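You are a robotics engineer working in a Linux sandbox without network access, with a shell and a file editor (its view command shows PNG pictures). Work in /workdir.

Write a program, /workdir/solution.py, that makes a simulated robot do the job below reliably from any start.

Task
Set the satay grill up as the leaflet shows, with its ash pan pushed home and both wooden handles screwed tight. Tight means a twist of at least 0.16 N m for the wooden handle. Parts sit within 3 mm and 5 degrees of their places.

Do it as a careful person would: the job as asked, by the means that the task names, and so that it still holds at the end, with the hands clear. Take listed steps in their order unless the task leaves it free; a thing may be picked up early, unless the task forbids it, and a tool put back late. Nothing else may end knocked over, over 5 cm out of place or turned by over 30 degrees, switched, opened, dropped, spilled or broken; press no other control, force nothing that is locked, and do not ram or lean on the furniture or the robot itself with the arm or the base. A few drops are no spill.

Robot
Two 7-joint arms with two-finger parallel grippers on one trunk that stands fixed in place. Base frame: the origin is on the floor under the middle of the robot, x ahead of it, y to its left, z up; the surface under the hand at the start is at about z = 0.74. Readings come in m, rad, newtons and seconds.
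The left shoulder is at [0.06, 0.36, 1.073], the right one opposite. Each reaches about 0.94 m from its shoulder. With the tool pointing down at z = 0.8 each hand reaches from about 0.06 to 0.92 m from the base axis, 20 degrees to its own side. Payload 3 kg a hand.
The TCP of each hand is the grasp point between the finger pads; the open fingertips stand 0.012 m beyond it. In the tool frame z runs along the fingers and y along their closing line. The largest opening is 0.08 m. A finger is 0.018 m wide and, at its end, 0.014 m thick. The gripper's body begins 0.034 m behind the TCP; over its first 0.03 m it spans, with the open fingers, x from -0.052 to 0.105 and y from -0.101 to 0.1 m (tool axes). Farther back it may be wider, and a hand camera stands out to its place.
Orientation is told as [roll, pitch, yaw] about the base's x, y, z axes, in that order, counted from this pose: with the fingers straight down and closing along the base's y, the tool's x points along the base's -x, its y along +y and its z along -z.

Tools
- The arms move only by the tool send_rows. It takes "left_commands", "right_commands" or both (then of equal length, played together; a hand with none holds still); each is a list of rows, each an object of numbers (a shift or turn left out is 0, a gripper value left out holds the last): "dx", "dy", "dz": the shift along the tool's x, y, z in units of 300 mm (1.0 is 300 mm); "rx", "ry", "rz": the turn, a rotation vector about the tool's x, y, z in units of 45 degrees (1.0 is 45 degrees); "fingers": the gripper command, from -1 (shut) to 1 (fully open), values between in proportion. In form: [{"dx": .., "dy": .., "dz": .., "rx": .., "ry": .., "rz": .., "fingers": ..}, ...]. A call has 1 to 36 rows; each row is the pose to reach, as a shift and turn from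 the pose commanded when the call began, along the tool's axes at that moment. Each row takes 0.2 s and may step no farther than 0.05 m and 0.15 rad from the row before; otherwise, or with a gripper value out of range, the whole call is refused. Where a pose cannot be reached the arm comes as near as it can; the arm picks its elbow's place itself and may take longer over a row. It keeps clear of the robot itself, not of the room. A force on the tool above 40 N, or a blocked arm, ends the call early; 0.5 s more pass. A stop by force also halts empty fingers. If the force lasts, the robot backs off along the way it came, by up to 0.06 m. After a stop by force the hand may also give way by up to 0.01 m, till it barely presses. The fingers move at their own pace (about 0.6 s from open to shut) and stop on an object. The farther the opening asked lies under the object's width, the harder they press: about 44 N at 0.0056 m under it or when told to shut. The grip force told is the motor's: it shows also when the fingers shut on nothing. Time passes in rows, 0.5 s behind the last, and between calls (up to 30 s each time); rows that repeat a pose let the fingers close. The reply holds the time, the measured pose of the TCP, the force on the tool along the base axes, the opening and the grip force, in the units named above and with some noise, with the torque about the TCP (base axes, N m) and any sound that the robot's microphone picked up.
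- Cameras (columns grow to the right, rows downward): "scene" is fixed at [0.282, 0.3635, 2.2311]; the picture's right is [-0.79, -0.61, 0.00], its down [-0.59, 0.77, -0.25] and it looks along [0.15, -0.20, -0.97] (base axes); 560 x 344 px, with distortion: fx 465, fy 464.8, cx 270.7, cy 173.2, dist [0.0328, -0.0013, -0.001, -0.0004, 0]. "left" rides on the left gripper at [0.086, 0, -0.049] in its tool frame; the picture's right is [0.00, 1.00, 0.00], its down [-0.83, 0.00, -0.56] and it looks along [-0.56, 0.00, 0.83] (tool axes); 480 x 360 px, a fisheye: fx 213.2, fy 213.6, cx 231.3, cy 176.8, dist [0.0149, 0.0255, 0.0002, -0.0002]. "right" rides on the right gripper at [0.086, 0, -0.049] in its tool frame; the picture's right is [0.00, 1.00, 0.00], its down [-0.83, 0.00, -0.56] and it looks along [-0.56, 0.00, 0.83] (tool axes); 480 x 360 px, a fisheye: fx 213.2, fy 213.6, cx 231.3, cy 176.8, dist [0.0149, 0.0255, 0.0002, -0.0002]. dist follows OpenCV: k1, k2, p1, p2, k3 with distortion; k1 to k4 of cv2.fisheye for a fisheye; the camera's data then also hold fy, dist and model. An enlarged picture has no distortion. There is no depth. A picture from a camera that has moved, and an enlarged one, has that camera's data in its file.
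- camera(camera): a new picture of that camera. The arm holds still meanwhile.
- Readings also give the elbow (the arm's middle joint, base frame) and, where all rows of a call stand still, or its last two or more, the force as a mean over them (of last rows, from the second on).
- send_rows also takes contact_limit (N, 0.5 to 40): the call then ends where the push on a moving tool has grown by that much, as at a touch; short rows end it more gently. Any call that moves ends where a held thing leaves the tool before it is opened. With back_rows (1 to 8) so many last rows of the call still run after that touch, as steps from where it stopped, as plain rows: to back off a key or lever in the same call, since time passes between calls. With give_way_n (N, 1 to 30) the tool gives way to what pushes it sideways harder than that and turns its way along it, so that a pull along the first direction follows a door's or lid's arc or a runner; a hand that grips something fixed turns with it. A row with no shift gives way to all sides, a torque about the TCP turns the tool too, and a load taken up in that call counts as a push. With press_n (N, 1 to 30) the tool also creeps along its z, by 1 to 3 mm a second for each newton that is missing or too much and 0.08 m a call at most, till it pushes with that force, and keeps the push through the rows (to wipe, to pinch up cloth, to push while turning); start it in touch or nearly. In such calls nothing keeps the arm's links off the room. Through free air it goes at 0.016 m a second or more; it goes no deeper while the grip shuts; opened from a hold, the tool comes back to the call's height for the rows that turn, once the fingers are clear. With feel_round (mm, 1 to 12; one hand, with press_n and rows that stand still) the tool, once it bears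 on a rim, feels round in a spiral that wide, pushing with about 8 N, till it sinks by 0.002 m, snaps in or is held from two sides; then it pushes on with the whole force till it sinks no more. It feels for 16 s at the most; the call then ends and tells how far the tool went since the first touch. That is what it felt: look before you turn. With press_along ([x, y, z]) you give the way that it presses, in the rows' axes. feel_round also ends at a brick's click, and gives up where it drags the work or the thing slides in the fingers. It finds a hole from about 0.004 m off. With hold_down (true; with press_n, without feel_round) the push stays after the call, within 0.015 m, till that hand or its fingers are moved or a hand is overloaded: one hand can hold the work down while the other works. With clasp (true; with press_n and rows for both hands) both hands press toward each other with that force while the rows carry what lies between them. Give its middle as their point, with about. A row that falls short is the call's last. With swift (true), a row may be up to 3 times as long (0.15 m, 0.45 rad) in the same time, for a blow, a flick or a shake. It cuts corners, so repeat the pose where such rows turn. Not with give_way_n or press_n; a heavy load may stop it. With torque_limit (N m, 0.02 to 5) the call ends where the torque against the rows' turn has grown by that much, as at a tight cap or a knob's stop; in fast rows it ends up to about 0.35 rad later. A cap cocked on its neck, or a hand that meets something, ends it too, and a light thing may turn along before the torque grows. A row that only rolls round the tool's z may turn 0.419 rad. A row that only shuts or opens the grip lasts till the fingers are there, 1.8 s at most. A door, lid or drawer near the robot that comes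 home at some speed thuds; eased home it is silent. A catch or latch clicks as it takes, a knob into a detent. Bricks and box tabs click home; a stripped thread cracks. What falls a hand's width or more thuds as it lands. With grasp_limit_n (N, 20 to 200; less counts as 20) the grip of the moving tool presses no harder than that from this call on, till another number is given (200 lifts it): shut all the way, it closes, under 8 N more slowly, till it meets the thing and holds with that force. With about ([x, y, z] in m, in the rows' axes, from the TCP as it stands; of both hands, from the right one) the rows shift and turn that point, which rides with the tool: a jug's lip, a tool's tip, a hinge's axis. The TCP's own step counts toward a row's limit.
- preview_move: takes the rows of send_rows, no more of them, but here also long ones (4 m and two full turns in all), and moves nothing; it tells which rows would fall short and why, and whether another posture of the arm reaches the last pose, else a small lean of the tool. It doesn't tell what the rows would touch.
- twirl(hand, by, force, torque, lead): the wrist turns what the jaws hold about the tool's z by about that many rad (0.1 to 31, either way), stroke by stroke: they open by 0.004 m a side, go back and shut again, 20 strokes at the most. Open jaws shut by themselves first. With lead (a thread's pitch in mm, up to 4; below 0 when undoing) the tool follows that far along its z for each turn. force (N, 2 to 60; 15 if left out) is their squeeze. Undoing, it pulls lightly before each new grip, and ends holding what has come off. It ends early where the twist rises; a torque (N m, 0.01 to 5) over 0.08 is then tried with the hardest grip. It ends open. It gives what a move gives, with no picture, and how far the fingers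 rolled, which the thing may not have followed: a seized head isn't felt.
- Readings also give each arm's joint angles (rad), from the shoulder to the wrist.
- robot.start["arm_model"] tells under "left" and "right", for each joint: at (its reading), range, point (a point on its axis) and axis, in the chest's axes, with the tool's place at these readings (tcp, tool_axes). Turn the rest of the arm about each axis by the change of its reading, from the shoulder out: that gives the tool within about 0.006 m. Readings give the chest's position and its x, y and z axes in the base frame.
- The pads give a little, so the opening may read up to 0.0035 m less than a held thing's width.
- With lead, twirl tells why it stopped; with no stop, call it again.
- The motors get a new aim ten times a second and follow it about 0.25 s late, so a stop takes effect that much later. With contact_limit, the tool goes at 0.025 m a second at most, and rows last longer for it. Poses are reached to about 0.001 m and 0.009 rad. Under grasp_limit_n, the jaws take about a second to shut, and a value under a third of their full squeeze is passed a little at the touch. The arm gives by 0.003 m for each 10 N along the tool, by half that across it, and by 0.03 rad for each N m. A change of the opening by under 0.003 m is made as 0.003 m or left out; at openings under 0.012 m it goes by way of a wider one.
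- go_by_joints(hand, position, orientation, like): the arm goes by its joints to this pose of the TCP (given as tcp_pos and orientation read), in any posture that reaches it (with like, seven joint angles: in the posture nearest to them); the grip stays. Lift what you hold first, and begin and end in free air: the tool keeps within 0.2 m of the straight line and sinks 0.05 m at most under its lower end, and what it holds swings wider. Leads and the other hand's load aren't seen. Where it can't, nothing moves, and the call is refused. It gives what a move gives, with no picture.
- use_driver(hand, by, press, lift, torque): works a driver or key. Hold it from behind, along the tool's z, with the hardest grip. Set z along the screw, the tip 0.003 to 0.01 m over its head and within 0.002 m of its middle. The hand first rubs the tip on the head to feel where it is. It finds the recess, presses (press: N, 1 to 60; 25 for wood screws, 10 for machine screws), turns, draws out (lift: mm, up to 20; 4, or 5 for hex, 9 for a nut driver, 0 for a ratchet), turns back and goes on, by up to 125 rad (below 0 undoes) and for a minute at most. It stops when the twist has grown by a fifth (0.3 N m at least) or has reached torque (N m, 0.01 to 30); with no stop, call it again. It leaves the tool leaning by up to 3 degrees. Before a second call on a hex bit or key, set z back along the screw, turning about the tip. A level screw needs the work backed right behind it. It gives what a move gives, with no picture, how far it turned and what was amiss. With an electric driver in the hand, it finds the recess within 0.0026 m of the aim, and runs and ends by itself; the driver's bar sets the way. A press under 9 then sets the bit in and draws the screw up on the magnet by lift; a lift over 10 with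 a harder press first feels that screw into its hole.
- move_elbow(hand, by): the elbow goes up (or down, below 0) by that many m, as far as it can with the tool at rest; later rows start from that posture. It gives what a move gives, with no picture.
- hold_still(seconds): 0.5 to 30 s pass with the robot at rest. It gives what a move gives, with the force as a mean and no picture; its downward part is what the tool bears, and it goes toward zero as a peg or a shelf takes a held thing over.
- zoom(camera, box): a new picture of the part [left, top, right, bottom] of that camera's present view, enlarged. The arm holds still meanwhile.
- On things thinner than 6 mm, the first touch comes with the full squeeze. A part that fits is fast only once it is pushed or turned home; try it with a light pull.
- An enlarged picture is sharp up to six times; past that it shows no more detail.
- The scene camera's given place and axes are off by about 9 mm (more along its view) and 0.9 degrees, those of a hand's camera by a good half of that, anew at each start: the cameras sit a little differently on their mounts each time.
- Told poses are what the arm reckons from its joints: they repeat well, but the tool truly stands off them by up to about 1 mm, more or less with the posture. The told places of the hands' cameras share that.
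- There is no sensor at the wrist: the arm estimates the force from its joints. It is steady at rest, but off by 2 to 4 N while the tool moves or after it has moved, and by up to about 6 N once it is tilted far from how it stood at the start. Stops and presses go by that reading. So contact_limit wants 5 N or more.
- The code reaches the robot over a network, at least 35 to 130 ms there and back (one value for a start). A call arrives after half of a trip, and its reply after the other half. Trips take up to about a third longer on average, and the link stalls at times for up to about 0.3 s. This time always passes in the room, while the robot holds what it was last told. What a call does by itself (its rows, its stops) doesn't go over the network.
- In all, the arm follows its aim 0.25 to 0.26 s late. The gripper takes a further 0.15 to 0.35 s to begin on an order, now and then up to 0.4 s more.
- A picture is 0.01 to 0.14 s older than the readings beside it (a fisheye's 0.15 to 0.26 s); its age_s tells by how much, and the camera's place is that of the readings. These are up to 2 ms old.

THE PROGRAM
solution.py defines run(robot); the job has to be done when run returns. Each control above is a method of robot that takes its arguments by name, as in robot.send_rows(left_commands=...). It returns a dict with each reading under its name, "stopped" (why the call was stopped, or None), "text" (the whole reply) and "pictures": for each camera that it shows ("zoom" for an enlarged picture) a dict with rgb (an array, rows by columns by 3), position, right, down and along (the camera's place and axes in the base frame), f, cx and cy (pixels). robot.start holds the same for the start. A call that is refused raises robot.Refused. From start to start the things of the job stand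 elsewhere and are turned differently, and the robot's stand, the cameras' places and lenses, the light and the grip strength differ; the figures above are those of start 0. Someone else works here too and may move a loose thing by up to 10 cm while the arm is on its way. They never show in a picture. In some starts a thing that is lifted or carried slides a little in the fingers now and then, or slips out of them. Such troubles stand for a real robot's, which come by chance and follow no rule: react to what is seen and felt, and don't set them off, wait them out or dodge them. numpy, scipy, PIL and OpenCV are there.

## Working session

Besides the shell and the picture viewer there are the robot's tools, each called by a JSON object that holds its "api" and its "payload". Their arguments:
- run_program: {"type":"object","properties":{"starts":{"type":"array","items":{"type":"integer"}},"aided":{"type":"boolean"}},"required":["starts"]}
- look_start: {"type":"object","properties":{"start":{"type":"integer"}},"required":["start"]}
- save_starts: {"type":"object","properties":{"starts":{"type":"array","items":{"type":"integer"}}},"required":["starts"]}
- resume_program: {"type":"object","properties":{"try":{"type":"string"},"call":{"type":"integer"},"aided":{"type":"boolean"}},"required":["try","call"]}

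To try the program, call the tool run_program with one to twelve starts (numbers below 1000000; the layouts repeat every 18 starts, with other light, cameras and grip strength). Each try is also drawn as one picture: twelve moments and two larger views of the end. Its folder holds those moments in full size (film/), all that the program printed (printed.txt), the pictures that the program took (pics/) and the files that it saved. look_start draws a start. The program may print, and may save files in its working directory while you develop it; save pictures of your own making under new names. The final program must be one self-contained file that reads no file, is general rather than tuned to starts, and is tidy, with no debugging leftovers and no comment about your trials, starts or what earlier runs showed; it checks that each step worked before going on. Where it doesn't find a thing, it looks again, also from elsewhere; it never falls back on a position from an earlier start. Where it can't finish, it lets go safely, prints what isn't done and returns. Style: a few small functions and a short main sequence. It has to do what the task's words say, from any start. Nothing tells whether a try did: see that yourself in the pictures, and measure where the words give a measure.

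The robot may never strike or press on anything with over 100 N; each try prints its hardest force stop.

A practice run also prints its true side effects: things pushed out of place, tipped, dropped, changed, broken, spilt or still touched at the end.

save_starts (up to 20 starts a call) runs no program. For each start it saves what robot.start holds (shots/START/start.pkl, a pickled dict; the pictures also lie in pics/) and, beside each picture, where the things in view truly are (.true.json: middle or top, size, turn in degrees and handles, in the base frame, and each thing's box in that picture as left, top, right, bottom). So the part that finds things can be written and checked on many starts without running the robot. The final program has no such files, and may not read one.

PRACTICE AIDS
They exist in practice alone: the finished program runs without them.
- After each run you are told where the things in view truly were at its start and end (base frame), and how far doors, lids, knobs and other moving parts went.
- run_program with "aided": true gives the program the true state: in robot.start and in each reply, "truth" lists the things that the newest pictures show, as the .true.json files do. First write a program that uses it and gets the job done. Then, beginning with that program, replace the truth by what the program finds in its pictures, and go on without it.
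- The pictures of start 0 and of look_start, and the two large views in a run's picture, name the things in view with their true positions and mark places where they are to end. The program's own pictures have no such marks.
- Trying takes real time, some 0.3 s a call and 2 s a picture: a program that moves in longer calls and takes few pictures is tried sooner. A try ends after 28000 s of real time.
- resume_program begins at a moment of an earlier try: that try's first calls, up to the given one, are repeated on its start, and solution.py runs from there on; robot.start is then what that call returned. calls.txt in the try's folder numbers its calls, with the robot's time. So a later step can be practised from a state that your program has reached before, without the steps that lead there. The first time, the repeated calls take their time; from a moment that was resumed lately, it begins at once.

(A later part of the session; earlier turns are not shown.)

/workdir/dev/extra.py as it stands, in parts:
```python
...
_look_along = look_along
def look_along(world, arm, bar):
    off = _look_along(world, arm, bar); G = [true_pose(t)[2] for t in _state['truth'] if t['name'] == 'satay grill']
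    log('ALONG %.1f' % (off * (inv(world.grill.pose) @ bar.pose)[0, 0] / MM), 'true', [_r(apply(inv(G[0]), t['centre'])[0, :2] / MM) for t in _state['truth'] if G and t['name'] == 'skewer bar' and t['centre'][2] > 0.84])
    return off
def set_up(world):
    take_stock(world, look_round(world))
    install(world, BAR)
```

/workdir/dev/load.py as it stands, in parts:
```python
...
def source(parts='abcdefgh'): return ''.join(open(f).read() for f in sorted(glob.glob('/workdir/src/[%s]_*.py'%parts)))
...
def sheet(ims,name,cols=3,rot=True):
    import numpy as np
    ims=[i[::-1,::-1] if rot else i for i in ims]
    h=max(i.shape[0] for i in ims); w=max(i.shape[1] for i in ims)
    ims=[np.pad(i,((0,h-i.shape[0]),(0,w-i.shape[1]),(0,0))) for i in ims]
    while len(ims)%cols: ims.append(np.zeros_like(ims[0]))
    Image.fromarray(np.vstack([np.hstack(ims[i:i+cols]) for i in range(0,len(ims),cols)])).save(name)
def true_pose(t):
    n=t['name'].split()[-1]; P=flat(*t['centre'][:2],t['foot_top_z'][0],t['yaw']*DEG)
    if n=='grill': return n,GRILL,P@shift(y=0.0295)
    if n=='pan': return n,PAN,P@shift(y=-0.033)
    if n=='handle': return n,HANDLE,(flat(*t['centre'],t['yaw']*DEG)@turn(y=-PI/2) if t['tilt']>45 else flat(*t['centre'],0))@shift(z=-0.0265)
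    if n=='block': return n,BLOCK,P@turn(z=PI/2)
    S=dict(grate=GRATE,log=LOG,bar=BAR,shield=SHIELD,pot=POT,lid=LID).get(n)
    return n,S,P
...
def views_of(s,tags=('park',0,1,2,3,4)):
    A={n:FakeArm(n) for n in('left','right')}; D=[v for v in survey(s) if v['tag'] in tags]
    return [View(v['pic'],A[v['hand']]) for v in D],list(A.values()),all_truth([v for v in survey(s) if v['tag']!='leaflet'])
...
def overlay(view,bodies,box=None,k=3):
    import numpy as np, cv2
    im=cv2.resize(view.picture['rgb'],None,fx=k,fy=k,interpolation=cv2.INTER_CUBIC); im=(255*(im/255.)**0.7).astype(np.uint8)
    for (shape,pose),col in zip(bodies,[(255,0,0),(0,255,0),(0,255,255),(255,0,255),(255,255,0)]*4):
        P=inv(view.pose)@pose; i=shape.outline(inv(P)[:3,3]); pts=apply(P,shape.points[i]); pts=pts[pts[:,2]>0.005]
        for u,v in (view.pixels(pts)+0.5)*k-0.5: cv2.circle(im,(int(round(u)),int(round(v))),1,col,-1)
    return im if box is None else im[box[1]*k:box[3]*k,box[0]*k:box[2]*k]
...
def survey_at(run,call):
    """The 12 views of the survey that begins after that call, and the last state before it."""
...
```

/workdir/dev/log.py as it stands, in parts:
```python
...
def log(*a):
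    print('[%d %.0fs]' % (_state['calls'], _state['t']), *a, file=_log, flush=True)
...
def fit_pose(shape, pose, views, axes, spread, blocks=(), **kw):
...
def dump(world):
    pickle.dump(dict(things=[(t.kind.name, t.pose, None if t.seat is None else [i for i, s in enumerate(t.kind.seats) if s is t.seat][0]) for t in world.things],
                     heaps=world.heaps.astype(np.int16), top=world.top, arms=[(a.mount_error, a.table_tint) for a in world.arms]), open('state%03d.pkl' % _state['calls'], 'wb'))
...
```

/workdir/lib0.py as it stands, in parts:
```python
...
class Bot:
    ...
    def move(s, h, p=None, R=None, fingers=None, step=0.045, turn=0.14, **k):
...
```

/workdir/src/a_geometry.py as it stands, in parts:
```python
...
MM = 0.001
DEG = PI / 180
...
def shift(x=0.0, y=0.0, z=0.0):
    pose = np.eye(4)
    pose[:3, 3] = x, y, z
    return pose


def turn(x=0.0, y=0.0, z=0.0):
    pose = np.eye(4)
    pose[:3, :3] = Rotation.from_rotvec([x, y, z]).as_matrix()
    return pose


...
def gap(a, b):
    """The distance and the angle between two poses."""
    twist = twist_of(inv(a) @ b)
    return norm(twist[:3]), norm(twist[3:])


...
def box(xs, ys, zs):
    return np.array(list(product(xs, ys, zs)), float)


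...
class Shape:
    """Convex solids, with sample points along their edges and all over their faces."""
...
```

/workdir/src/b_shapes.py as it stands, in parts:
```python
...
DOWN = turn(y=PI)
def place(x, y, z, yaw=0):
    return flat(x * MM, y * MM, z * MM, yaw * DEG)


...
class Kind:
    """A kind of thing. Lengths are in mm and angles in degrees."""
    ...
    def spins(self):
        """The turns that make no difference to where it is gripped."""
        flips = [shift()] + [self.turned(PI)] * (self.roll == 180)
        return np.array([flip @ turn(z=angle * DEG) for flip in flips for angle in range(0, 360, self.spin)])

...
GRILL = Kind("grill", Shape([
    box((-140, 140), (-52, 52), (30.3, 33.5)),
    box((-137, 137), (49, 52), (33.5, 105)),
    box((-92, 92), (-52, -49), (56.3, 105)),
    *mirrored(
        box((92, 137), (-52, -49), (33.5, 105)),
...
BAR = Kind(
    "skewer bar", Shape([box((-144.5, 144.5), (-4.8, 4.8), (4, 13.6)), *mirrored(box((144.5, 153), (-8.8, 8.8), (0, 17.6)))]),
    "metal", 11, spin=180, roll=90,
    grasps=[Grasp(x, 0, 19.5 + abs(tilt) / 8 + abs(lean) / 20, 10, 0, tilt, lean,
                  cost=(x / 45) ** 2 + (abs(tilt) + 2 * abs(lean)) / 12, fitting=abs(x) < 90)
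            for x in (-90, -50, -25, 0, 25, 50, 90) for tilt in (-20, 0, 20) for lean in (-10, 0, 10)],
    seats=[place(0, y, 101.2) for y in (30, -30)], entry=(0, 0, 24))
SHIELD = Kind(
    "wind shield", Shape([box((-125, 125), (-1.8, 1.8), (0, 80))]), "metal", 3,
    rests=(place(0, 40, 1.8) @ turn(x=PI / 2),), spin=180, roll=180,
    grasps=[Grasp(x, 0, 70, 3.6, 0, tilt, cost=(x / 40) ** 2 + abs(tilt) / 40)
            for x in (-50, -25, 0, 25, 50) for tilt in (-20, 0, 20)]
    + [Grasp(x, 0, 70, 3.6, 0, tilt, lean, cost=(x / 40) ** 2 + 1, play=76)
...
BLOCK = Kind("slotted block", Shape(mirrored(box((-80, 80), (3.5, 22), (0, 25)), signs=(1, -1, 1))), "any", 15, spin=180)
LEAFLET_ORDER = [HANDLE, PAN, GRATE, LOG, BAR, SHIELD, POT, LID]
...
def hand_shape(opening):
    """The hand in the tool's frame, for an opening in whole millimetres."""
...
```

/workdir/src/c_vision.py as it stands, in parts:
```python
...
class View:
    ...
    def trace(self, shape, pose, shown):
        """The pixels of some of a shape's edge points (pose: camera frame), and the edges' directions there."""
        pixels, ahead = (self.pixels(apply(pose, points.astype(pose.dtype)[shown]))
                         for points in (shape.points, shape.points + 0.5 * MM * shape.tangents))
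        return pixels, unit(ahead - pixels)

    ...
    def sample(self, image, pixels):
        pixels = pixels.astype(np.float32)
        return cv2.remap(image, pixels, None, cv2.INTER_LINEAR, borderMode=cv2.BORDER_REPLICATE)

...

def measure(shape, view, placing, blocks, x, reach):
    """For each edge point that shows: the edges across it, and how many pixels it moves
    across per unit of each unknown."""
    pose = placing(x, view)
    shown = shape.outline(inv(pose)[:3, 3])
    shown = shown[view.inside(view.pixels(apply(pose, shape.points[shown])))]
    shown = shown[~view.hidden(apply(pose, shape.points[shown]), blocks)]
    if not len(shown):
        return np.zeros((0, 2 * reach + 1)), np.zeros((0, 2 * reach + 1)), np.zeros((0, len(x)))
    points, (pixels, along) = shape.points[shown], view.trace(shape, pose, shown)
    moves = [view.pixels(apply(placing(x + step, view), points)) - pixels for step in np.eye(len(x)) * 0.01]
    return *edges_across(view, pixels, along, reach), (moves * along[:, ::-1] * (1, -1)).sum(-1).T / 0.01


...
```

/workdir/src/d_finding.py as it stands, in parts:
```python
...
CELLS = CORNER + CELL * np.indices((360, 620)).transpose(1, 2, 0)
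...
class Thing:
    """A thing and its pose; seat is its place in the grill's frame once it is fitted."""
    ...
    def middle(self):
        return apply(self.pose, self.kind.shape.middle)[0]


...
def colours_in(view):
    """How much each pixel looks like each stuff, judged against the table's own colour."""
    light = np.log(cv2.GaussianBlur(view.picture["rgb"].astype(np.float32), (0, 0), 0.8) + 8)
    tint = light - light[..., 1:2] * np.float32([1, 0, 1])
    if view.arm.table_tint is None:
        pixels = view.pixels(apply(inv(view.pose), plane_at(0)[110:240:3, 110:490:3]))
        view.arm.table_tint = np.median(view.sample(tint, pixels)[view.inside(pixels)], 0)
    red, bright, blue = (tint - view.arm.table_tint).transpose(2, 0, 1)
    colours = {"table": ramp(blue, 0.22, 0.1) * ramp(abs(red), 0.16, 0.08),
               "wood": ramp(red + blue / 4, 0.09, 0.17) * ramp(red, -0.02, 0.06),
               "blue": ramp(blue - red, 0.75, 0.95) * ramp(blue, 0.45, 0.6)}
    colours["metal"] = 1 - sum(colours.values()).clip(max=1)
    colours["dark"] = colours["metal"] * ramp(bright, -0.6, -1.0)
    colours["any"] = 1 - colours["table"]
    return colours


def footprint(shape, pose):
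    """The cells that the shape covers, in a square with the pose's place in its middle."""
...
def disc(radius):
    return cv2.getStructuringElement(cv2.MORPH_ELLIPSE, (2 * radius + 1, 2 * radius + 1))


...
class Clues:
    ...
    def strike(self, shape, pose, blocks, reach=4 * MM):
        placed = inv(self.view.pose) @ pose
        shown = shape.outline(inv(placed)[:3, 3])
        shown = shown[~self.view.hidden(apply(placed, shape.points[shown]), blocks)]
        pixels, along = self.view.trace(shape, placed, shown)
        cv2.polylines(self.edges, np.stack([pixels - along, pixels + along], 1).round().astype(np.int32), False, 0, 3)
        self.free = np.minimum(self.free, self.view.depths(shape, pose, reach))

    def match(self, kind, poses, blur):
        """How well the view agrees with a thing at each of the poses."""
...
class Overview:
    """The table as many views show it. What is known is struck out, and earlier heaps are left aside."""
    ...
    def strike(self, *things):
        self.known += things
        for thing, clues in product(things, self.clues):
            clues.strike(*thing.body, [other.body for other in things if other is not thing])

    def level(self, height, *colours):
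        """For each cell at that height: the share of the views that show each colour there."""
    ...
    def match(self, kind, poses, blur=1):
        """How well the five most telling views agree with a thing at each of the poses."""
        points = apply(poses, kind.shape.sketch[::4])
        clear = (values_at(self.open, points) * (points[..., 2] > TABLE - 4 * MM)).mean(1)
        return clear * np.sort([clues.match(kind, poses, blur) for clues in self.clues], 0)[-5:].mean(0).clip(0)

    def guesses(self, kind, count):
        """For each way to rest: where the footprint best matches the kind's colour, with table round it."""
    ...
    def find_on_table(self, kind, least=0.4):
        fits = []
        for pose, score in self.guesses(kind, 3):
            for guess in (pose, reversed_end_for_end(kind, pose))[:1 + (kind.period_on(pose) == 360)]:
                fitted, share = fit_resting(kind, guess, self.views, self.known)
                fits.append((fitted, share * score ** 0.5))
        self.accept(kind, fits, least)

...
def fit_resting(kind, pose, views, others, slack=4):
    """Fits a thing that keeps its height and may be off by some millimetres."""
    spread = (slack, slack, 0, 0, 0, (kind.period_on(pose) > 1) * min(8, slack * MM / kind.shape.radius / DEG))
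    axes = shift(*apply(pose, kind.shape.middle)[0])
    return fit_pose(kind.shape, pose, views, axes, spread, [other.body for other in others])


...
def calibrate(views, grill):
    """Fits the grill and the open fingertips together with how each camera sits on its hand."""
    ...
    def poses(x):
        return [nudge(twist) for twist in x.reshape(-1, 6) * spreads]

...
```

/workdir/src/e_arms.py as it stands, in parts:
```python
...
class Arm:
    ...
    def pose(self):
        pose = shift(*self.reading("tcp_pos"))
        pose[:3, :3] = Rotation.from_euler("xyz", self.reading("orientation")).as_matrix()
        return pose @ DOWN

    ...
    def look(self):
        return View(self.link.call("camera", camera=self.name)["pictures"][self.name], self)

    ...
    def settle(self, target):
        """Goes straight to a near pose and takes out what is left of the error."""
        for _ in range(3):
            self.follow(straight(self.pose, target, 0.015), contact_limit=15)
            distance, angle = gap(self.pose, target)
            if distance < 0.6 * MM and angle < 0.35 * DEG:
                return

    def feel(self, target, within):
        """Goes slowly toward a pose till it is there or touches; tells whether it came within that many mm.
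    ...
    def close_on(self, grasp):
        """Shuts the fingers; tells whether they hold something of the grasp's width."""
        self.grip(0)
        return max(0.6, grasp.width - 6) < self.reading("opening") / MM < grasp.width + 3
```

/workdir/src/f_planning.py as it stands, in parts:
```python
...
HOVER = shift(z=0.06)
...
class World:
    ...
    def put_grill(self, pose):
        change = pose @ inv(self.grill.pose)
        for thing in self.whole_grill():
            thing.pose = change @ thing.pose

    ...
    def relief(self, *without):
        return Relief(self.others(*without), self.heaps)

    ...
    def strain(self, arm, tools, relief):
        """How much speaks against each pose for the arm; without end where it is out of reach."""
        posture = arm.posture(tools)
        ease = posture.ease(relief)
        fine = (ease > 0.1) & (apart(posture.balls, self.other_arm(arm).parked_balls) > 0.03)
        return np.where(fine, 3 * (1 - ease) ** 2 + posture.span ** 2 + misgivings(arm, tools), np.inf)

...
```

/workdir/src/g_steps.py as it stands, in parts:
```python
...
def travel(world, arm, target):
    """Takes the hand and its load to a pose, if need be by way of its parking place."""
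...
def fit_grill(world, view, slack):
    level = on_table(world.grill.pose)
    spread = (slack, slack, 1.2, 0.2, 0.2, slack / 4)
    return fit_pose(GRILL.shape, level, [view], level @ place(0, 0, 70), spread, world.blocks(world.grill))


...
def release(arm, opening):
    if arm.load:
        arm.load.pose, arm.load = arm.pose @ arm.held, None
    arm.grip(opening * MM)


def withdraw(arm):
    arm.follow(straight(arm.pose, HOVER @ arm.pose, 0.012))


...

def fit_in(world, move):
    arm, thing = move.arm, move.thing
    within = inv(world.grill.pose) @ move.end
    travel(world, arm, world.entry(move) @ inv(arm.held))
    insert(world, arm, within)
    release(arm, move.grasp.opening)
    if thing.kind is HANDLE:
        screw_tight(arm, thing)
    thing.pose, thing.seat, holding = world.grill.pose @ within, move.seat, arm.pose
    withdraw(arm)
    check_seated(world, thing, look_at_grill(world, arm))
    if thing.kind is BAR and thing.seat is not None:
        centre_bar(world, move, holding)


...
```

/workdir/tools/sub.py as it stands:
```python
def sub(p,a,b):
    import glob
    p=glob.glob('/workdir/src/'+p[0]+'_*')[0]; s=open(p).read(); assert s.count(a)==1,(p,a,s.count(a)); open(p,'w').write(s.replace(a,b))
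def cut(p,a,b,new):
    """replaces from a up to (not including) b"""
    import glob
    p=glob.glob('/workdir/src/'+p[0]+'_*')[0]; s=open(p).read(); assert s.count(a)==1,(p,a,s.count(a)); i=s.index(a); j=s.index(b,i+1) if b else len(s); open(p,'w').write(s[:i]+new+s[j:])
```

View /workdir/pics/w8.png

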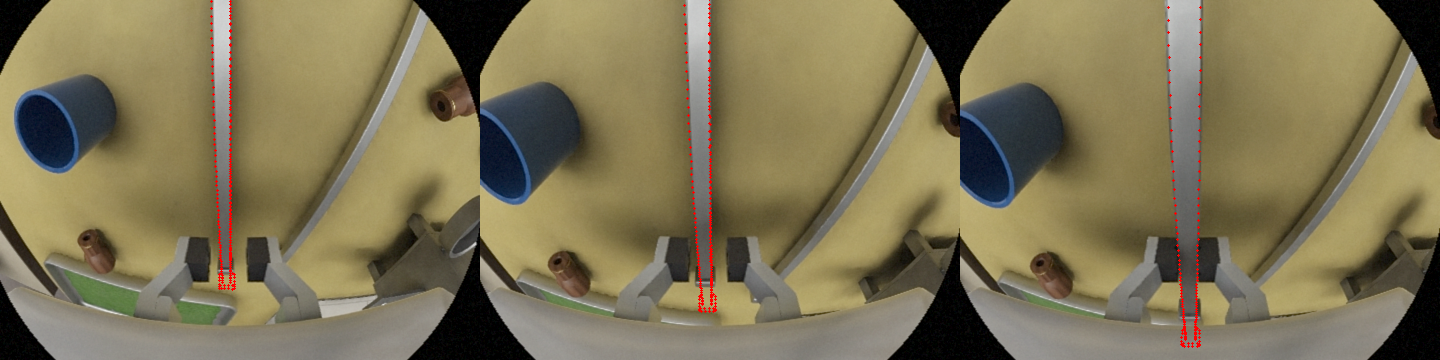

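```bash
cd /workdir; cat > /tmp/ed1.py <<'E'
exec(open('tools/sub.py').read())
cut('g','def look_along(world, arm, bar):','def fit_in(world, move):','''def look_along(world, arm, bar):
    """Looks down on one end of a fitted bar. Gives how far the bar lies off along its length."""
    cameras = bar.pose @ BAR.spins[:, None] @ [place(-180, 0, 150) @ DOWN @ turn(y=tilt * DEG) for tilt in (-20, 0, 20)]
    tools = cameras.reshape(-1, 4, 4) @ shift(*-arm.mount[:3, 3])
    best = np.argmin(world.strain(arm, tools, world.relief()) + [gap(arm.pose, tool)[1] / 4 for tool in tools])
    travel(world, arm, tools[best])
    view = arm.look()
    world.put_grill(fit_grill(world, view, 1.5)[0])
    tries = BAR.spins[best // 3] @ [place(x / 5, y / 2, 0) for x in range(-30, 31) for y in range(-3, 4)]
    contrast = contrast_along(view, BAR_END, bar.pose @ tries)
    return tries[contrast.argmax(), 0, 3] * (contrast.max() > 0.6)


def centre_bar(world, move, holding):
    """A bar has play along its length. The hand takes hold of it again and slides it to the middle."""
    arm, bar = move.arm, move.thing
    for _ in range(4):
        if abs(off := look_along(world, arm, bar)) < 1.3 * MM:
            return
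        travel(world, arm, HOVER @ holding)
        if arm.feel(holding, 2) and arm.close_on(move.grasp):
            arm.settle(shift(*-off * bar.pose[:3, 0]) @ arm.pose)
        release(arm, move.grasp.opening)
        withdraw(arm)
    bar.seat = None


''')
sub('b','SHIELD = Kind(\n    "wind shield", Shape([box((-125, 125), (-1.8','BAR_END = Shape([box((-152.6, -144), (-8.8, 8.8), (17.4, 17.6))], 1)\nSHIELD = Kind(\n    "wind shield", Shape([box((-125, 125), (-1.8')
sub('c','def measure(shape, view','''def contrast_along(view, shape, poses):
    """The mean contrast across all edges of a flat shape, at each of the poses."""
    pixels, along = view.trace(shape, inv(view.pose) @ poses, slice(None))
    one, other = (view.sample(view.image, pixels + along[..., ::-1] * (side, -side)) for side in (1, -1))
    return norm(np.log(one / other), axis=2).mean(1)


def measure(shape, view''')
E
cat tools/sub.py; python /tmp/ed1.py; grep -n "BLOCK" src/*
```

```text
def sub(p,a,b):
    import glob
    p=glob.glob('/workdir/src/'+p[0]+'_*')[0]; s=open(p).read(); assert s.count(a)==1,(p,a,s.count(a)); open(p,'w').write(s.replace(a,b))
def cut(p,a,b,new):
    """replaces from a up to (not including) b"""
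    import glob
    p=glob.glob('/workdir/src/'+p[0]+'_*')[0]; s=open(p).read(); assert s.count(a)==1,(p,a,s.count(a)); i=s.index(a); j=s.index(b,i+1) if b else len(s); open(p,'w').write(s[:i]+new+s[j:])
src/b_shapes.py:144:BLOCK = Kind("slotted block", Shape(mirrored(box((-80, 80), (3.5, 22), (0, 25)), signs=(1, -1, 1))), "any", 15, spin=180)
src/d_finding.py:244:                             for shape, pose in blocks if shape is BLOCK.shape], 0.3)
src/g_steps.py:75:    overview.find_on_table(BLOCK, 0.2)
```

```bash
cd /workdir; cat > /tmp/w9.py <<'E'
exec(open('/workdir/dev/load.py').read()); exec(source('abcd'))
V,things=survey_at('031_start217',0)
ims=[overlay(v,[t.body for t in things if t.kind in (BLOCK,SHIELD)],None,1) for v in V]
sheet(ims,'pics/w9.png',4,True)
E
python /tmp/w9.py
```

```text
(no output)
```

View /workdir/pics/w9.png

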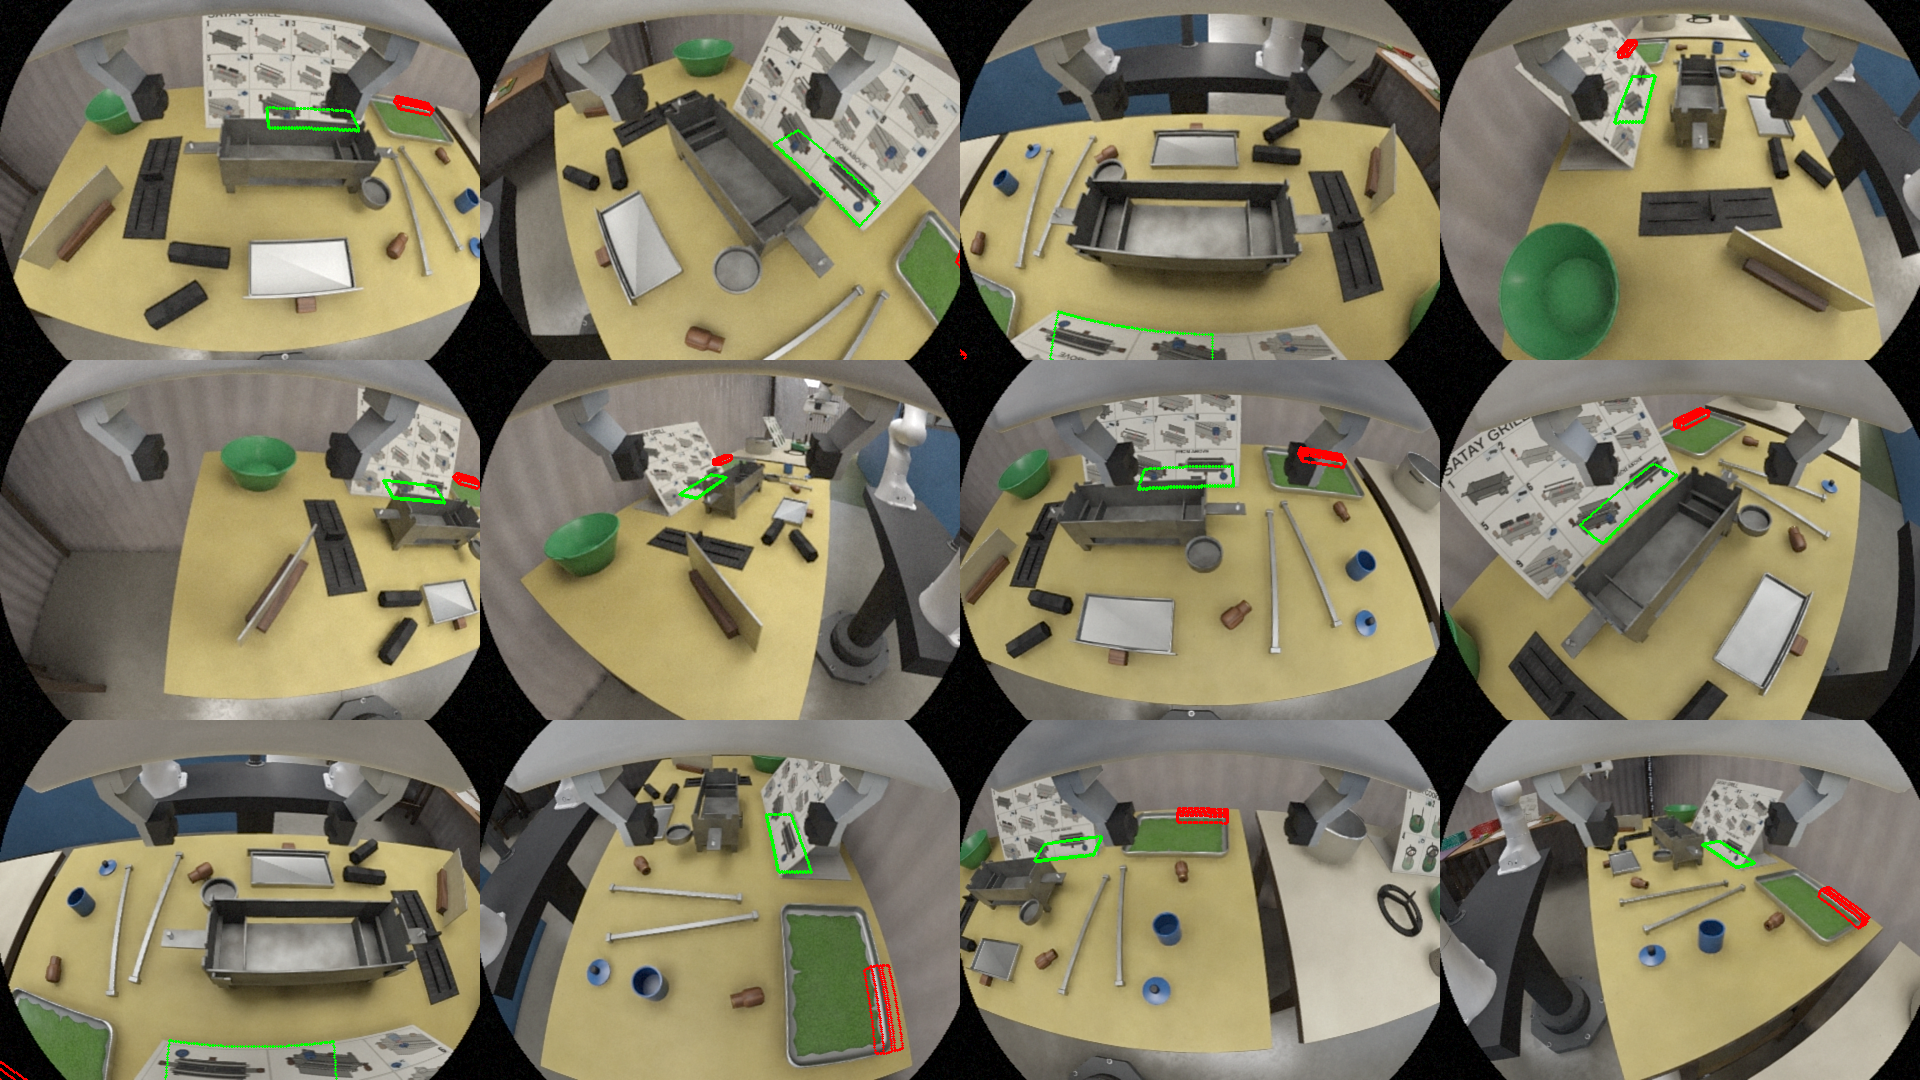

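```bash
cd /workdir; cat > /tmp/x1.py <<'E'
exec(open('/workdir/dev/load.py').read()); exec(source('abcd'))
def setup(name):
    if int(name)<18:
        V,A,T=views_of(int(name)); d=pickle.load(open(f'/workdir/dev/world{name}.pkl','rb')); K={k.name:k for k in LEAFLET_ORDER+[GRILL,BLOCK]}
        things=[Thing(K[n],p) for n,p in d['things']]
        for v in V: v.hand=(hand_shape(80),v.told@inv(v.arm.mount))
        G,q,E=calibrate(V,things[0].pose)
        for a,e in E.items(): a.mount_error=e
        true=[P for n,K_,P in T if K_ is BLOCK][0]
    else:
        run='031_start'+name; V,things=survey_at(run,0); TT=pickle.load(open(f'/workdir/runs/{run}/truths.pkl','rb'))
        true=[true_pose(t)[2] for c in sorted(TT) for t in TT[c] if t['name'].endswith('block')][0]
    O=Overview(V,np.zeros(CELLS.shape[:2])); O.strike(*[t for t in things if t.kind not in (BLOCK,SHIELD)])
    return O,true
if __name__=='__main__':
  for name in sys.argv[1:]:
    O,true=setup(name); out=[]
    for pose,score in O.guesses(BLOCK,6):
        p,share=fit_resting(BLOCK,pose,O.views,O.known); r=share*score**0.5*O.match(BLOCK,p[None])[0]**0.5
        s,q=fit_pose(SHIELD.shape,p@place(0,0,8),O.views,p,(15,1,0,0,0,0.5),[t.body for t in O.known]+[(BLOCK.shape,p)])
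        out.append('%s%3d: %.2f %.2f sh %.2f'%('*' if norm(p[:2,3]-true[:2,3])<0.004 else ' ',min(999,norm(p[:2,3]-true[:2,3])/MM),score,r,q*O.match(SHIELD,s[None])[0]**0.5))
    print(name,'|'.join(out),flush=True)
E
cat /tmp/par.sh; (timeout 570 python /tmp/x1.py 217 234 237 238 240 241 > /tmp/x1a.txt 2>&1 &  timeout 570 python /tmp/x1.py 243 246 247 248 249 251 > /tmp/x1b.txt 2>&1; wait); cat /tmp/x1a.txt /tmp/x1b.txt
```

```text
cd /workdir; export OMP_NUM_THREADS=1 OPENBLAS_NUM_THREADS=1; P=$1; shift; A=(); B=(); i=0; for s in "$@"; do if ((i++ % 2)); then A+=($s); else B+=($s); fi; done
(python $P "${A[@]}" > /tmp/o_c.txt 2>&1 &  python $P "${B[@]}" > /tmp/o_d.txt 2>&1; wait); cat /tmp/o_c.txt /tmp/o_d.txt | sort -n
217  999: 0.48 0.21 sh 0.10| 999: 0.48 0.25 sh 0.04| 873: 0.48 0.11 sh 0.10| 999: 0.47 0.17 sh 0.10| 999: 0.47 0.13 sh 0.04| 940: 0.47 0.18 sh 0.03
234 *  1: 0.62 0.39 sh 0.53|  15: 0.53 0.31 sh 0.52|  19: 0.52 0.28 sh 0.52| 679: 0.49 0.11 sh 0.09| 596: 0.49 0.10 sh 0.22| 999: 0.49 0.25 sh 0.10
237 *  0: 0.70 0.44 sh 0.55|  16: 0.61 0.33 sh 0.55|  13: 0.60 0.31 sh 0.54|  46: 0.52 0.25 sh 0.54|  41: 0.51 0.22 sh 0.53| 999: 0.48 0.24 sh 0.05
238 *  1: 0.74 0.47 sh 0.54|  20: 0.68 0.33 sh 0.53|  22: 0.64 0.30 sh 0.52|  47: 0.58 0.25 sh 0.53|  42: 0.54 0.24 sh 0.52| 858: 0.49 0.11 sh 0.18
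240 *  1: 0.50 0.32 sh 0.55| 999: 0.49 0.21 sh 0.08| 884: 0.49 0.10 sh 0.07| 999: 0.48 0.12 sh 0.02| 999: 0.48 0.22 sh 0.03| 999: 0.48 0.17 sh 0.10
241 *  0: 0.66 0.42 sh 0.53|  12: 0.57 0.31 sh 0.52|  44: 0.56 0.25 sh 0.19|  44: 0.49 0.22 sh 0.52| 869: 0.48 0.10 sh 0.15|  44: 0.48 0.23 sh 0.29
243 *  1: 0.59 0.30 sh 0.60|  25: 0.51 0.19 sh 0.59|  23: 0.50 0.18 sh 0.59| 874: 0.48 0.12 sh 0.09| 999: 0.48 0.22 sh 0.11| 999: 0.48 0.15 sh 0.06
246 *  1: 0.68 0.41 sh 0.63|*  1: 0.58 0.38 sh 0.63|  25: 0.58 0.26 sh 0.62|  45: 0.49 0.22 sh 0.60|  44: 0.49 0.21 sh 0.22| 567: 0.48 0.20 sh 0.12
247 *  0: 0.72 0.44 sh 0.60|*  0: 0.63 0.42 sh 0.61|  21: 0.59 0.30 sh 0.60|  45: 0.54 0.27 sh 0.21|  42: 0.49 0.22 sh 0.58| 999: 0.49 0.21 sh 0.07
248 *  0: 0.55 0.30 sh 0.45| 847: 0.48 0.09 sh 0.09| 999: 0.48 0.16 sh 0.06| 999: 0.48 0.15 sh 0.04|*  0: 0.48 0.28 sh 0.46| 357: 0.47 0.12 sh 0.12
249 *  1: 0.67 0.45 sh 0.62|  21: 0.58 0.30 sh 0.61|*  1: 0.58 0.42 sh 0.62|  42: 0.51 0.24 sh 0.60|  46: 0.49 0.22 sh 0.60| 999: 0.48 0.21 sh 0.05
251 *  0: 0.60 0.38 sh 0.52|  31: 0.54 0.23 sh 0.52|*  1: 0.50 0.34 sh 0.52| 878: 0.48 0.10 sh 0.10|  44: 0.48 0.19 sh 0.51| 999: 0.47 0.20 sh 0.07
```

```bash
cd /workdir; cat > /tmp/x2.py <<'E'
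exec(open('/tmp/x1.py').read().split("if __name__")[0])
for name in sys.argv[1:]:
    O,true=setup(name)
    L=O.level(15,'any','wood','table'); H=O.level(24,'any','wood','table')
    pickle.dump((L,H,O.open,O.top,true),open(f'/tmp/blk{name}.pkl','wb'))
E
bash /tmp/par.sh /tmp/x2.py 217 234 237 238 240 241 243 246 247 248 249 251 0 1 2 3 4 5 6 7 8 9 10 11 12 13 14 15 16 17; ls /tmp/blk*.pkl | wc -l
```

```text
30
```

```bash
cd /workdir; cat > /tmp/x3.py <<'E'
exec(open('/workdir/dev/load.py').read()); exec(source('abcd'))
for name in sys.argv[1:]:
    L,H,op,top,true=pickle.load(open(f'/tmp/blk{name}.pkl','rb')); out=[]
    far=norm(CELLS-true[:2,3],axis=2)
    for ci,power,rp in ((0,3,1),(0,1,2),(0,2,2),(1,1,1),(1,2,1)):
        stuff,table=L[ci]**power*op,np.maximum(1-(1-L[2])**3,1-top); best=0*stuff
        for yaw in range(0,180,3):
            inner=footprint(BLOCK.shape,turn(z=yaw*DEG)); rim=cv2.dilate(inner,disc(4))-cv2.dilate(inner,disc(1))
            best=np.maximum(best,cv2.filter2D(stuff,-1,inner/inner.sum())*cv2.filter2D(table,-1,rim/rim.sum())**rp)
        out.append('%.2f/%.2f'%(best[far<0.01].max(),best[far>0.1].max()))
    print(name,'  '.join(out),flush=True)
E
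bash /tmp/par.sh /tmp/x3.py 217 234 237 238 240 241 243 246 247 248 249 251 0 1 2 3 4 5 6 7 8 9 10 11 12 13 14 15 16 17
```

```text
0 0.80/0.50  0.84/0.46  0.80/0.34  0.65/0.41  0.47/0.20
1 0.62/0.48  0.72/0.45  0.64/0.34  0.66/0.41  0.49/0.20
2 0.65/0.53  0.73/0.46  0.65/0.35  0.61/0.44  0.43/0.22
3 0.66/0.49  0.76/0.46  0.68/0.33  0.56/0.42  0.35/0.21
4 0.74/0.49  0.65/0.46  0.63/0.33  0.48/0.44  0.42/0.22
5 0.55/0.50  0.70/0.45  0.59/0.35  0.65/0.45  0.50/0.23
6 0.48/0.49  0.68/0.44  0.55/0.32  0.59/0.42  0.38/0.21
7 0.59/0.49  0.73/0.45  0.63/0.36  0.65/0.40  0.48/0.19
8 0.76/0.49  0.67/0.44  0.65/0.34  0.48/0.40  0.42/0.20
9 0.51/0.48  0.63/0.47  0.52/0.32  0.57/0.41  0.42/0.20
10 0.62/0.54  0.72/0.45  0.63/0.34  0.57/0.45  0.40/0.22
11 0.83/0.48  0.82/0.46  0.79/0.34  0.72/0.40  0.58/0.21
12 0.82/0.49  0.84/0.45  0.80/0.33  0.65/0.41  0.49/0.20
13 0.80/0.49  0.86/0.45  0.81/0.35  0.66/0.42  0.48/0.21
14 0.58/0.49  0.69/0.45  0.59/0.32  0.62/0.41  0.48/0.20
15 0.82/0.48  0.82/0.45  0.79/0.35  0.70/0.42  0.58/0.22
16 0.52/0.48  0.73/0.50  0.60/0.36  0.65/0.40  0.50/0.20
17 0.72/0.48  0.78/0.44  0.72/0.32  0.57/0.43  0.49/0.22
217 0.45/0.48  0.60/0.46  0.48/0.33  0.54/0.40  0.33/0.20
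234 0.62/0.49  0.75/0.43  0.66/0.34  0.56/0.40  0.36/0.20
237 0.70/0.48  0.78/0.45  0.71/0.32  0.60/0.42  0.40/0.21
238 0.74/0.49  0.76/0.45  0.71/0.36  0.66/0.43  0.51/0.21
240 0.50/0.49  0.69/0.45  0.56/0.33  0.64/0.42  0.45/0.21
241 0.66/0.48  0.75/0.44  0.67/0.34  0.66/0.39  0.48/0.19
243 0.59/0.48  0.68/0.46  0.60/0.32  0.58/0.41  0.43/0.20
246 0.68/0.48  0.72/0.44  0.66/0.34  0.57/0.42  0.37/0.20
247 0.72/0.49  0.78/0.45  0.72/0.35  0.66/0.42  0.48/0.20
248 0.55/0.48  0.67/0.45  0.56/0.33  0.60/0.41  0.44/0.20
249 0.67/0.48  0.71/0.44  0.65/0.33  0.66/0.42  0.50/0.20
251 0.60/0.48  0.71/0.44  0.62/0.33  0.67/0.45  0.54/0.25
```

```bash
cd /workdir; sed -e "s/^if __name__=='__main__':/BLOCK.colour='wood'\nif 1:/" -e 's/O.guesses(BLOCK,6)/O.guesses(BLOCK,4)/' /tmp/x1.py > /tmp/x4.py; bash /tmp/par.sh /tmp/x4.py 217 234 240 243 248 251 3 4 5 6 8 9 10 14 16 17
```

```text
3 *  0: 0.24 0.22 sh 0.52|  16: 0.21 0.16 sh 0.51|*  0: 0.20 0.21 sh 0.51|  44: 0.18 0.11 sh 0.51
4 *  1: 0.41 0.29 sh 0.41|  27: 0.35 0.18 sh 0.41|  17: 0.34 0.20 sh 0.42|  25: 0.31 0.13 sh 0.08
5 *  0: 0.42 0.26 sh 0.54|  15: 0.37 0.19 sh 0.53|*  0: 0.36 0.24 sh 0.54|  15: 0.35 0.18 sh 0.54
6 *  0: 0.25 0.22 sh 0.55|  38: 0.21 0.12 sh 0.53|  28: 0.21 0.12 sh 0.54|  44: 0.17 0.11 sh 0.32
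8 *  2: 0.40 0.27 sh 0.43|  16: 0.34 0.18 sh 0.43|  22: 0.33 0.16 sh 0.42|  22: 0.31 0.13 sh 0.08
9 *  0: 0.34 0.24 sh 0.55|*  1: 0.32 0.23 sh 0.55|*  0: 0.29 0.22 sh 0.55|  25: 0.28 0.15 sh 0.55
10 *  1: 0.32 0.23 sh 0.55|*  1: 0.28 0.22 sh 0.55|  35: 0.27 0.12 sh 0.54|  22: 0.26 0.09 sh 0.17
14 *  0: 0.40 0.28 sh 0.46|  21: 0.34 0.18 sh 0.46|*  0: 0.34 0.26 sh 0.46|*  0: 0.33 0.26 sh 0.46
16 *  1: 0.41 0.25 sh 0.43|*  1: 0.35 0.23 sh 0.43|  15: 0.35 0.17 sh 0.43|*  1: 0.31 0.22 sh 0.43
17 *  1: 0.46 0.30 sh 0.52|*  1: 0.38 0.27 sh 0.52|*  0: 0.37 0.27 sh 0.52|  25: 0.37 0.14 sh 0.13
217 *  1: 0.21 0.19 sh 0.49|*  0: 0.18 0.17 sh 0.49|*  1: 0.18 0.17 sh 0.49|  41: 0.16 0.09 sh 0.48
234 *  1: 0.24 0.22 sh 0.53|  19: 0.20 0.15 sh 0.52|*  1: 0.20 0.20 sh 0.53|  45: 0.17 0.12 sh 0.51
240 *  1: 0.32 0.24 sh 0.55|*  1: 0.28 0.22 sh 0.55|  10: 0.27 0.16 sh 0.55|  44: 0.24 0.11 sh 0.53
243 *  1: 0.35 0.20 sh 0.60|  27: 0.30 0.13 sh 0.59|*  0: 0.30 0.19 sh 0.60|*  1: 0.29 0.19 sh 0.60
248 *  0: 0.35 0.22 sh 0.45|*  0: 0.32 0.21 sh 0.46|*  0: 0.30 0.20 sh 0.45|  35: 0.30 0.11 sh 0.44
251 *  0: 0.45 0.31 sh 0.52|*  0: 0.43 0.31 sh 0.52|  43: 0.39 0.17 sh 0.51|*  1: 0.37 0.28 sh 0.52
```

```bash
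cd /workdir; cat > /tmp/ed2.py <<'E'
exec(open('tools/sub.py').read())
sub('b','signs=(1, -1, 1))), "any", 15, spin=180)','signs=(1, -1, 1))), "wood", 15, spin=180)')
sub('g','overview.find_on_table(BLOCK, 0.2)','overview.find_on_table(BLOCK, 0.12)')
sub('d','    colours["any"] = 1 - colours["table"]\n','')
E
python /tmp/ed2.py; grep -n '"any"' src/*; cat src/e_arms.py
```

```text
# ---------------------------------------------------------------- arms

SHOULDER = np.array([0.06, 0.36, 1.073])
UPPER_ARM, FOREARM, WRIST_OFFSET, WRIST_TO_TCP = 0.3266, 0.3928, 0.088, 0.207
HAND_BALLS = np.array([(0, -60, -70), (0, 60, -70), (60, 0, -70), (0, 0, -140), (0, 0, -200), (0, 0, -260)]) * MM
BALL_RADIUS = 0.058
BULKY = [4, 5, 6, 11, 12]   # the balls round the wrist


def angle_about(axis, a, b):
    return np.arctan2(dot(np.cross(a, b), axis), dot(a, b))


class Posture:
    """About how an arm stands at each of many tool poses, with its elbow on top: its joints,
    balls that cover it, and its slack (under 0: out of reach; 1: at ease)."""

    def __init__(self, side, tools):
        shoulder, along, up = SHOULDER * (1, side, 1), tools[..., :3, 2], np.array([0, 0, 1])
        wrist = flange = tools[..., :3, 3] - WRIST_TO_TCP * along - shoulder
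        for _ in range(5):
            span, ahead = norm(wrist, axis=-1, keepdims=True), unit(wrist * (1, 1, 0))
            rise = np.arcsin(wrist[..., 2:] / span)
            at_shoulder, at_wrist = (np.arccos(np.clip((a * a + span * span - b * b) / (2 * a * span), -1, 1))
                                     for a, b in ((UPPER_ARM, FOREARM), (FOREARM, UPPER_ARM)))
            pitch, across = rise - at_wrist - 0.212, np.cross(up, ahead)
            forearm = np.cos(pitch) * ahead + np.sin(pitch) * up
            hinge = np.cross(forearm, along) + 0.8 * (across - dot(across, along) * along)
            out = np.cross(along, unit(hinge))
            wrist = flange - WRIST_OFFSET * out
        roll, bend = angle_about(forearm, across, hinge), angle_about(unit(hinge), forearm, along)
        twist = (side * angle_about(-along, out, -tools[..., :3, 0]) + 1.25 * PI) % (2 * PI) - PI
        self.joints = np.concatenate([
            -side * np.arctan2(ahead[..., 1:2], ahead[..., :1]), 1.315 - rise - at_shoulder, 0 * span,
            0.467 + at_shoulder + at_wrist, -side * roll, bend, twist - PI / 4], -1)
        self.slack = np.concatenate([
            (0.706 - span) / 0.03, (2.2 - abs(roll)) / 0.6, (bend + 0.45) / 0.3, (2.75 - abs(twist)) / 0.5,
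            (norm(hinge, axis=-1, keepdims=True) - 0.3) / 0.3, (dot(wrist, ahead) - 0.17) / 0.05], -1).min(-1).clip(max=1)
        elbow = UPPER_ARM * (np.cos(rise + at_shoulder) * ahead + np.sin(rise + at_shoulder) * up)
        links = np.stack([shoulder + elbow + t * (wrist - elbow) for t in np.linspace(0, 1, 7)], -2)
        self.span = span[..., 0]
        self.balls = np.concatenate([links, apply(tools, HAND_BALLS)], -2)
        self.wrist = links[..., -1:, :] + 0.07 * np.stack([-forearm, 0 * wrist, unit(hinge), -unit(hinge)], -2)

    def ease(self, relief, moved=np.eye(4)):
        """The slack, or less where the wrist or the end of the forearm comes down near something."""
        points = apply(moved, self.wrist)[..., None, :] + BALL_RADIUS * unit(box((-2, 0, 2), (-2, 0, 2), (-1, -3)))
        room = (points[..., 2] - TABLE - values_at(relief.floors[-1], points, MM) * MM).min((-1, -2))
        return np.minimum(self.slack, room / 0.03)


def apart(balls, others):
    """How far one arm stays from the other."""
    squares = dot(balls, balls) + dot(others, others).swapaxes(-1, -2) - 2 * balls @ others.swapaxes(-1, -2)
    return np.sqrt(abs(squares.min((-1, -2)))) - 2 * BALL_RADIUS


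def straight(a, b, step=0.035, swing=0.11):
    distance, angle = gap(a, b)
    return between(a, b, int(max(distance / step, angle / swing)) + 1)


def sweep(a, b, long_way=False):
    """Poses on the straight way from a to b that turn about the vertical and lean evenly."""
    ends = []
    for pose in (a, b):
        w, x, y, z = Rotation.from_matrix((pose @ DOWN)[:3, :3]).as_quat(scalar_first=True)
        yaw = 2 * np.arctan2(z, w)
        ends.append(np.r_[pose[:3, 3], yaw, twist_of(turn(z=-yaw) @ pose @ DOWN)[3:5]])
    change = ends[1] - ends[0]
    change[3] = (change[3] + PI) % (2 * PI) - PI
    change[3] -= long_way * np.sign(change[3]) * 2 * PI
    count = int(max(norm(change[:3]) / 0.035, norm(change[3:]) / 0.11)) + 1
    steps = (ends[0] + change * i / count for i in range(1, count + 1))
    return [flat(*step[:4]) @ turn(*step[4:]) @ DOWN for step in steps]


def row(move):
    twist = twist_of(move) / ([0.3] * 3 + [PI / 4] * 3)
    return dict(zip(("dx", "dy", "dz", "rx", "ry", "rz"), map(float, twist)))


class Link:
    """The robot's controls, with its newest readings."""

    def __init__(self, robot):
        self.robot, self.readings = robot, dict(robot.start)

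    def call(self, control, **arguments):
        try:
            reply = getattr(self.robot, control)(**arguments)
        except self.robot.Refused as refusal:
            raise Trouble(f"the robot refused {control}: {refusal}") from None
        self.readings.update(reply)
        return reply

    def drive(self, paths, opening=None, **options):
        """Leads each arm through its poses. Tells why the move was stopped, if it was."""
        fingers = {} if opening is None else {"fingers": opening / 0.04 - 1}
        paths = {arm: [*path, path[-1]] for arm, path in paths.items()}
        for first in range(0, max(map(len, paths.values())), 36):
            commands = {f"{arm.name}_commands": [row(inv(arm.pose) @ pose) | fingers for pose in path[first:first + 36]]
                        for arm, path in paths.items()}
            stopped = self.call("send_rows", **commands, **options)["stopped"]
            if stopped:
                return stopped
        return None


class Arm:
    """One arm with its gripper and its camera."""

    def __init__(self, link, name, side):
        self.link, self.name, self.side = link, name, side
        self.parked = flat(0.48, 0.03 + side * 0.6, 1.04, -side * 1.15) @ DOWN @ turn(y=-0.35)
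        self.parked_balls = self.posture(self.parked).balls
        self.picture = link.readings["pictures"][name]
        self.mount, self.mount_error = inv(self.pose) @ camera_pose(self.picture), np.eye(4)
        self.table_tint = None
        self.load = None        # the thing between the fingers
        self.held = None        # ... its pose in the tool's frame
        self.taken_at = None    # ... and where it was picked up
        self.mishaps = []       # the poses at which a step went wrong

    def reading(self, key):
        return self.link.readings[f"{self.name}_{key}"]

    @property
    def pose(self):
        pose = shift(*self.reading("tcp_pos"))
        pose[:3, :3] = Rotation.from_euler("xyz", self.reading("orientation")).as_matrix()
        return pose @ DOWN

    @property
    def hand(self):
        return hand_shape(2 * round(self.reading("opening") / (2 * MM)))

    @property
    def cloud(self):
        """Points on the hand and on its load, in the tool's frame."""
        load = [apply(self.held, self.load.kind.shape.cloud)] if self.load else []
        return np.vstack([self.hand.cloud, *load])

    @property
    def balls(self):
        return self.posture(self.pose).balls

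    def posture(self, tools):
        return Posture(self.side, np.asarray(tools))

    def look(self):
        return View(self.link.call("camera", camera=self.name)["pictures"][self.name], self)

    def zoom(self, points):
        """An enlarged picture of the points."""
        pixels = project(self.picture, apply(inv(self.pose @ self.mount), points))
        middle, half = (pixels.min(0) + pixels.max(0)) / 2, np.clip(np.ptp(pixels, axis=0).max() / 2, 40, 170)
        middle = middle.clip(half, np.array(self.picture["rgb"].shape[1::-1]) - half)
        frame = [round(edge) for edge in (*middle - half, *middle + half)]
        return View(self.link.call("zoom", camera=self.name, box=frame)["pictures"]["zoom"], self)

    def follow(self, path, opening=None, **options):
        stopped = self.link.drive({self: path}, opening, **options)
        distance, angle = gap(self.pose, path[-1])
        if stopped or distance > 0.012 or angle > 0.06:
            raise Trouble(f"the {self.name} hand did not get where it was sent ({stopped})")

    def settle(self, target):
        """Goes straight to a near pose and takes out what is left of the error."""
        for _ in range(3):
            self.follow(straight(self.pose, target, 0.015), contact_limit=15)
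            distance, angle = gap(self.pose, target)
            if distance < 0.6 * MM and angle < 0.35 * DEG:
                return

    def feel(self, target, within):
        """Goes slowly toward a pose till it is there or touches; tells whether it came within that many mm.
        The force reading is rough, so it tries twice. Without a touch, a stretched arm may lag a little more."""
        for _ in range(2):
            touched = self.link.drive({self: straight(self.pose, target, 0.004)}, contact_limit=10)
            if gap(self.pose, target)[0] < (within if touched else within + 2) * MM:
                return True
        return False

    def lift_elbow(self):
        if self.balls[0, 2] - self.reading("elbow")[2] > 0.025:
            self.link.call("move_elbow", hand=self.name, by=0.2)

    def untwist(self):
        """Brings the joints back, if the shoulder has turned over. The hand has to be in free air."""
        joints = self.posture(self.pose).joints
        if abs(joints - self.reading("joint angles")).max() > 1.5:
            self.link.call("go_by_joints", hand=self.name, position=self.reading("tcp_pos"),
                           orientation=self.reading("orientation"), like=joints.tolist())

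    def grip(self, opening):
        self.link.call("send_rows", **{f"{self.name}_commands": [{"fingers": opening / 0.04 - 1}]})

    def close_on(self, grasp):
        """Shuts the fingers; tells whether they hold something of the grasp's width."""
        self.grip(0)
        return max(0.6, grasp.width - 6) < self.reading("opening") / MM < grasp.width + 3
```

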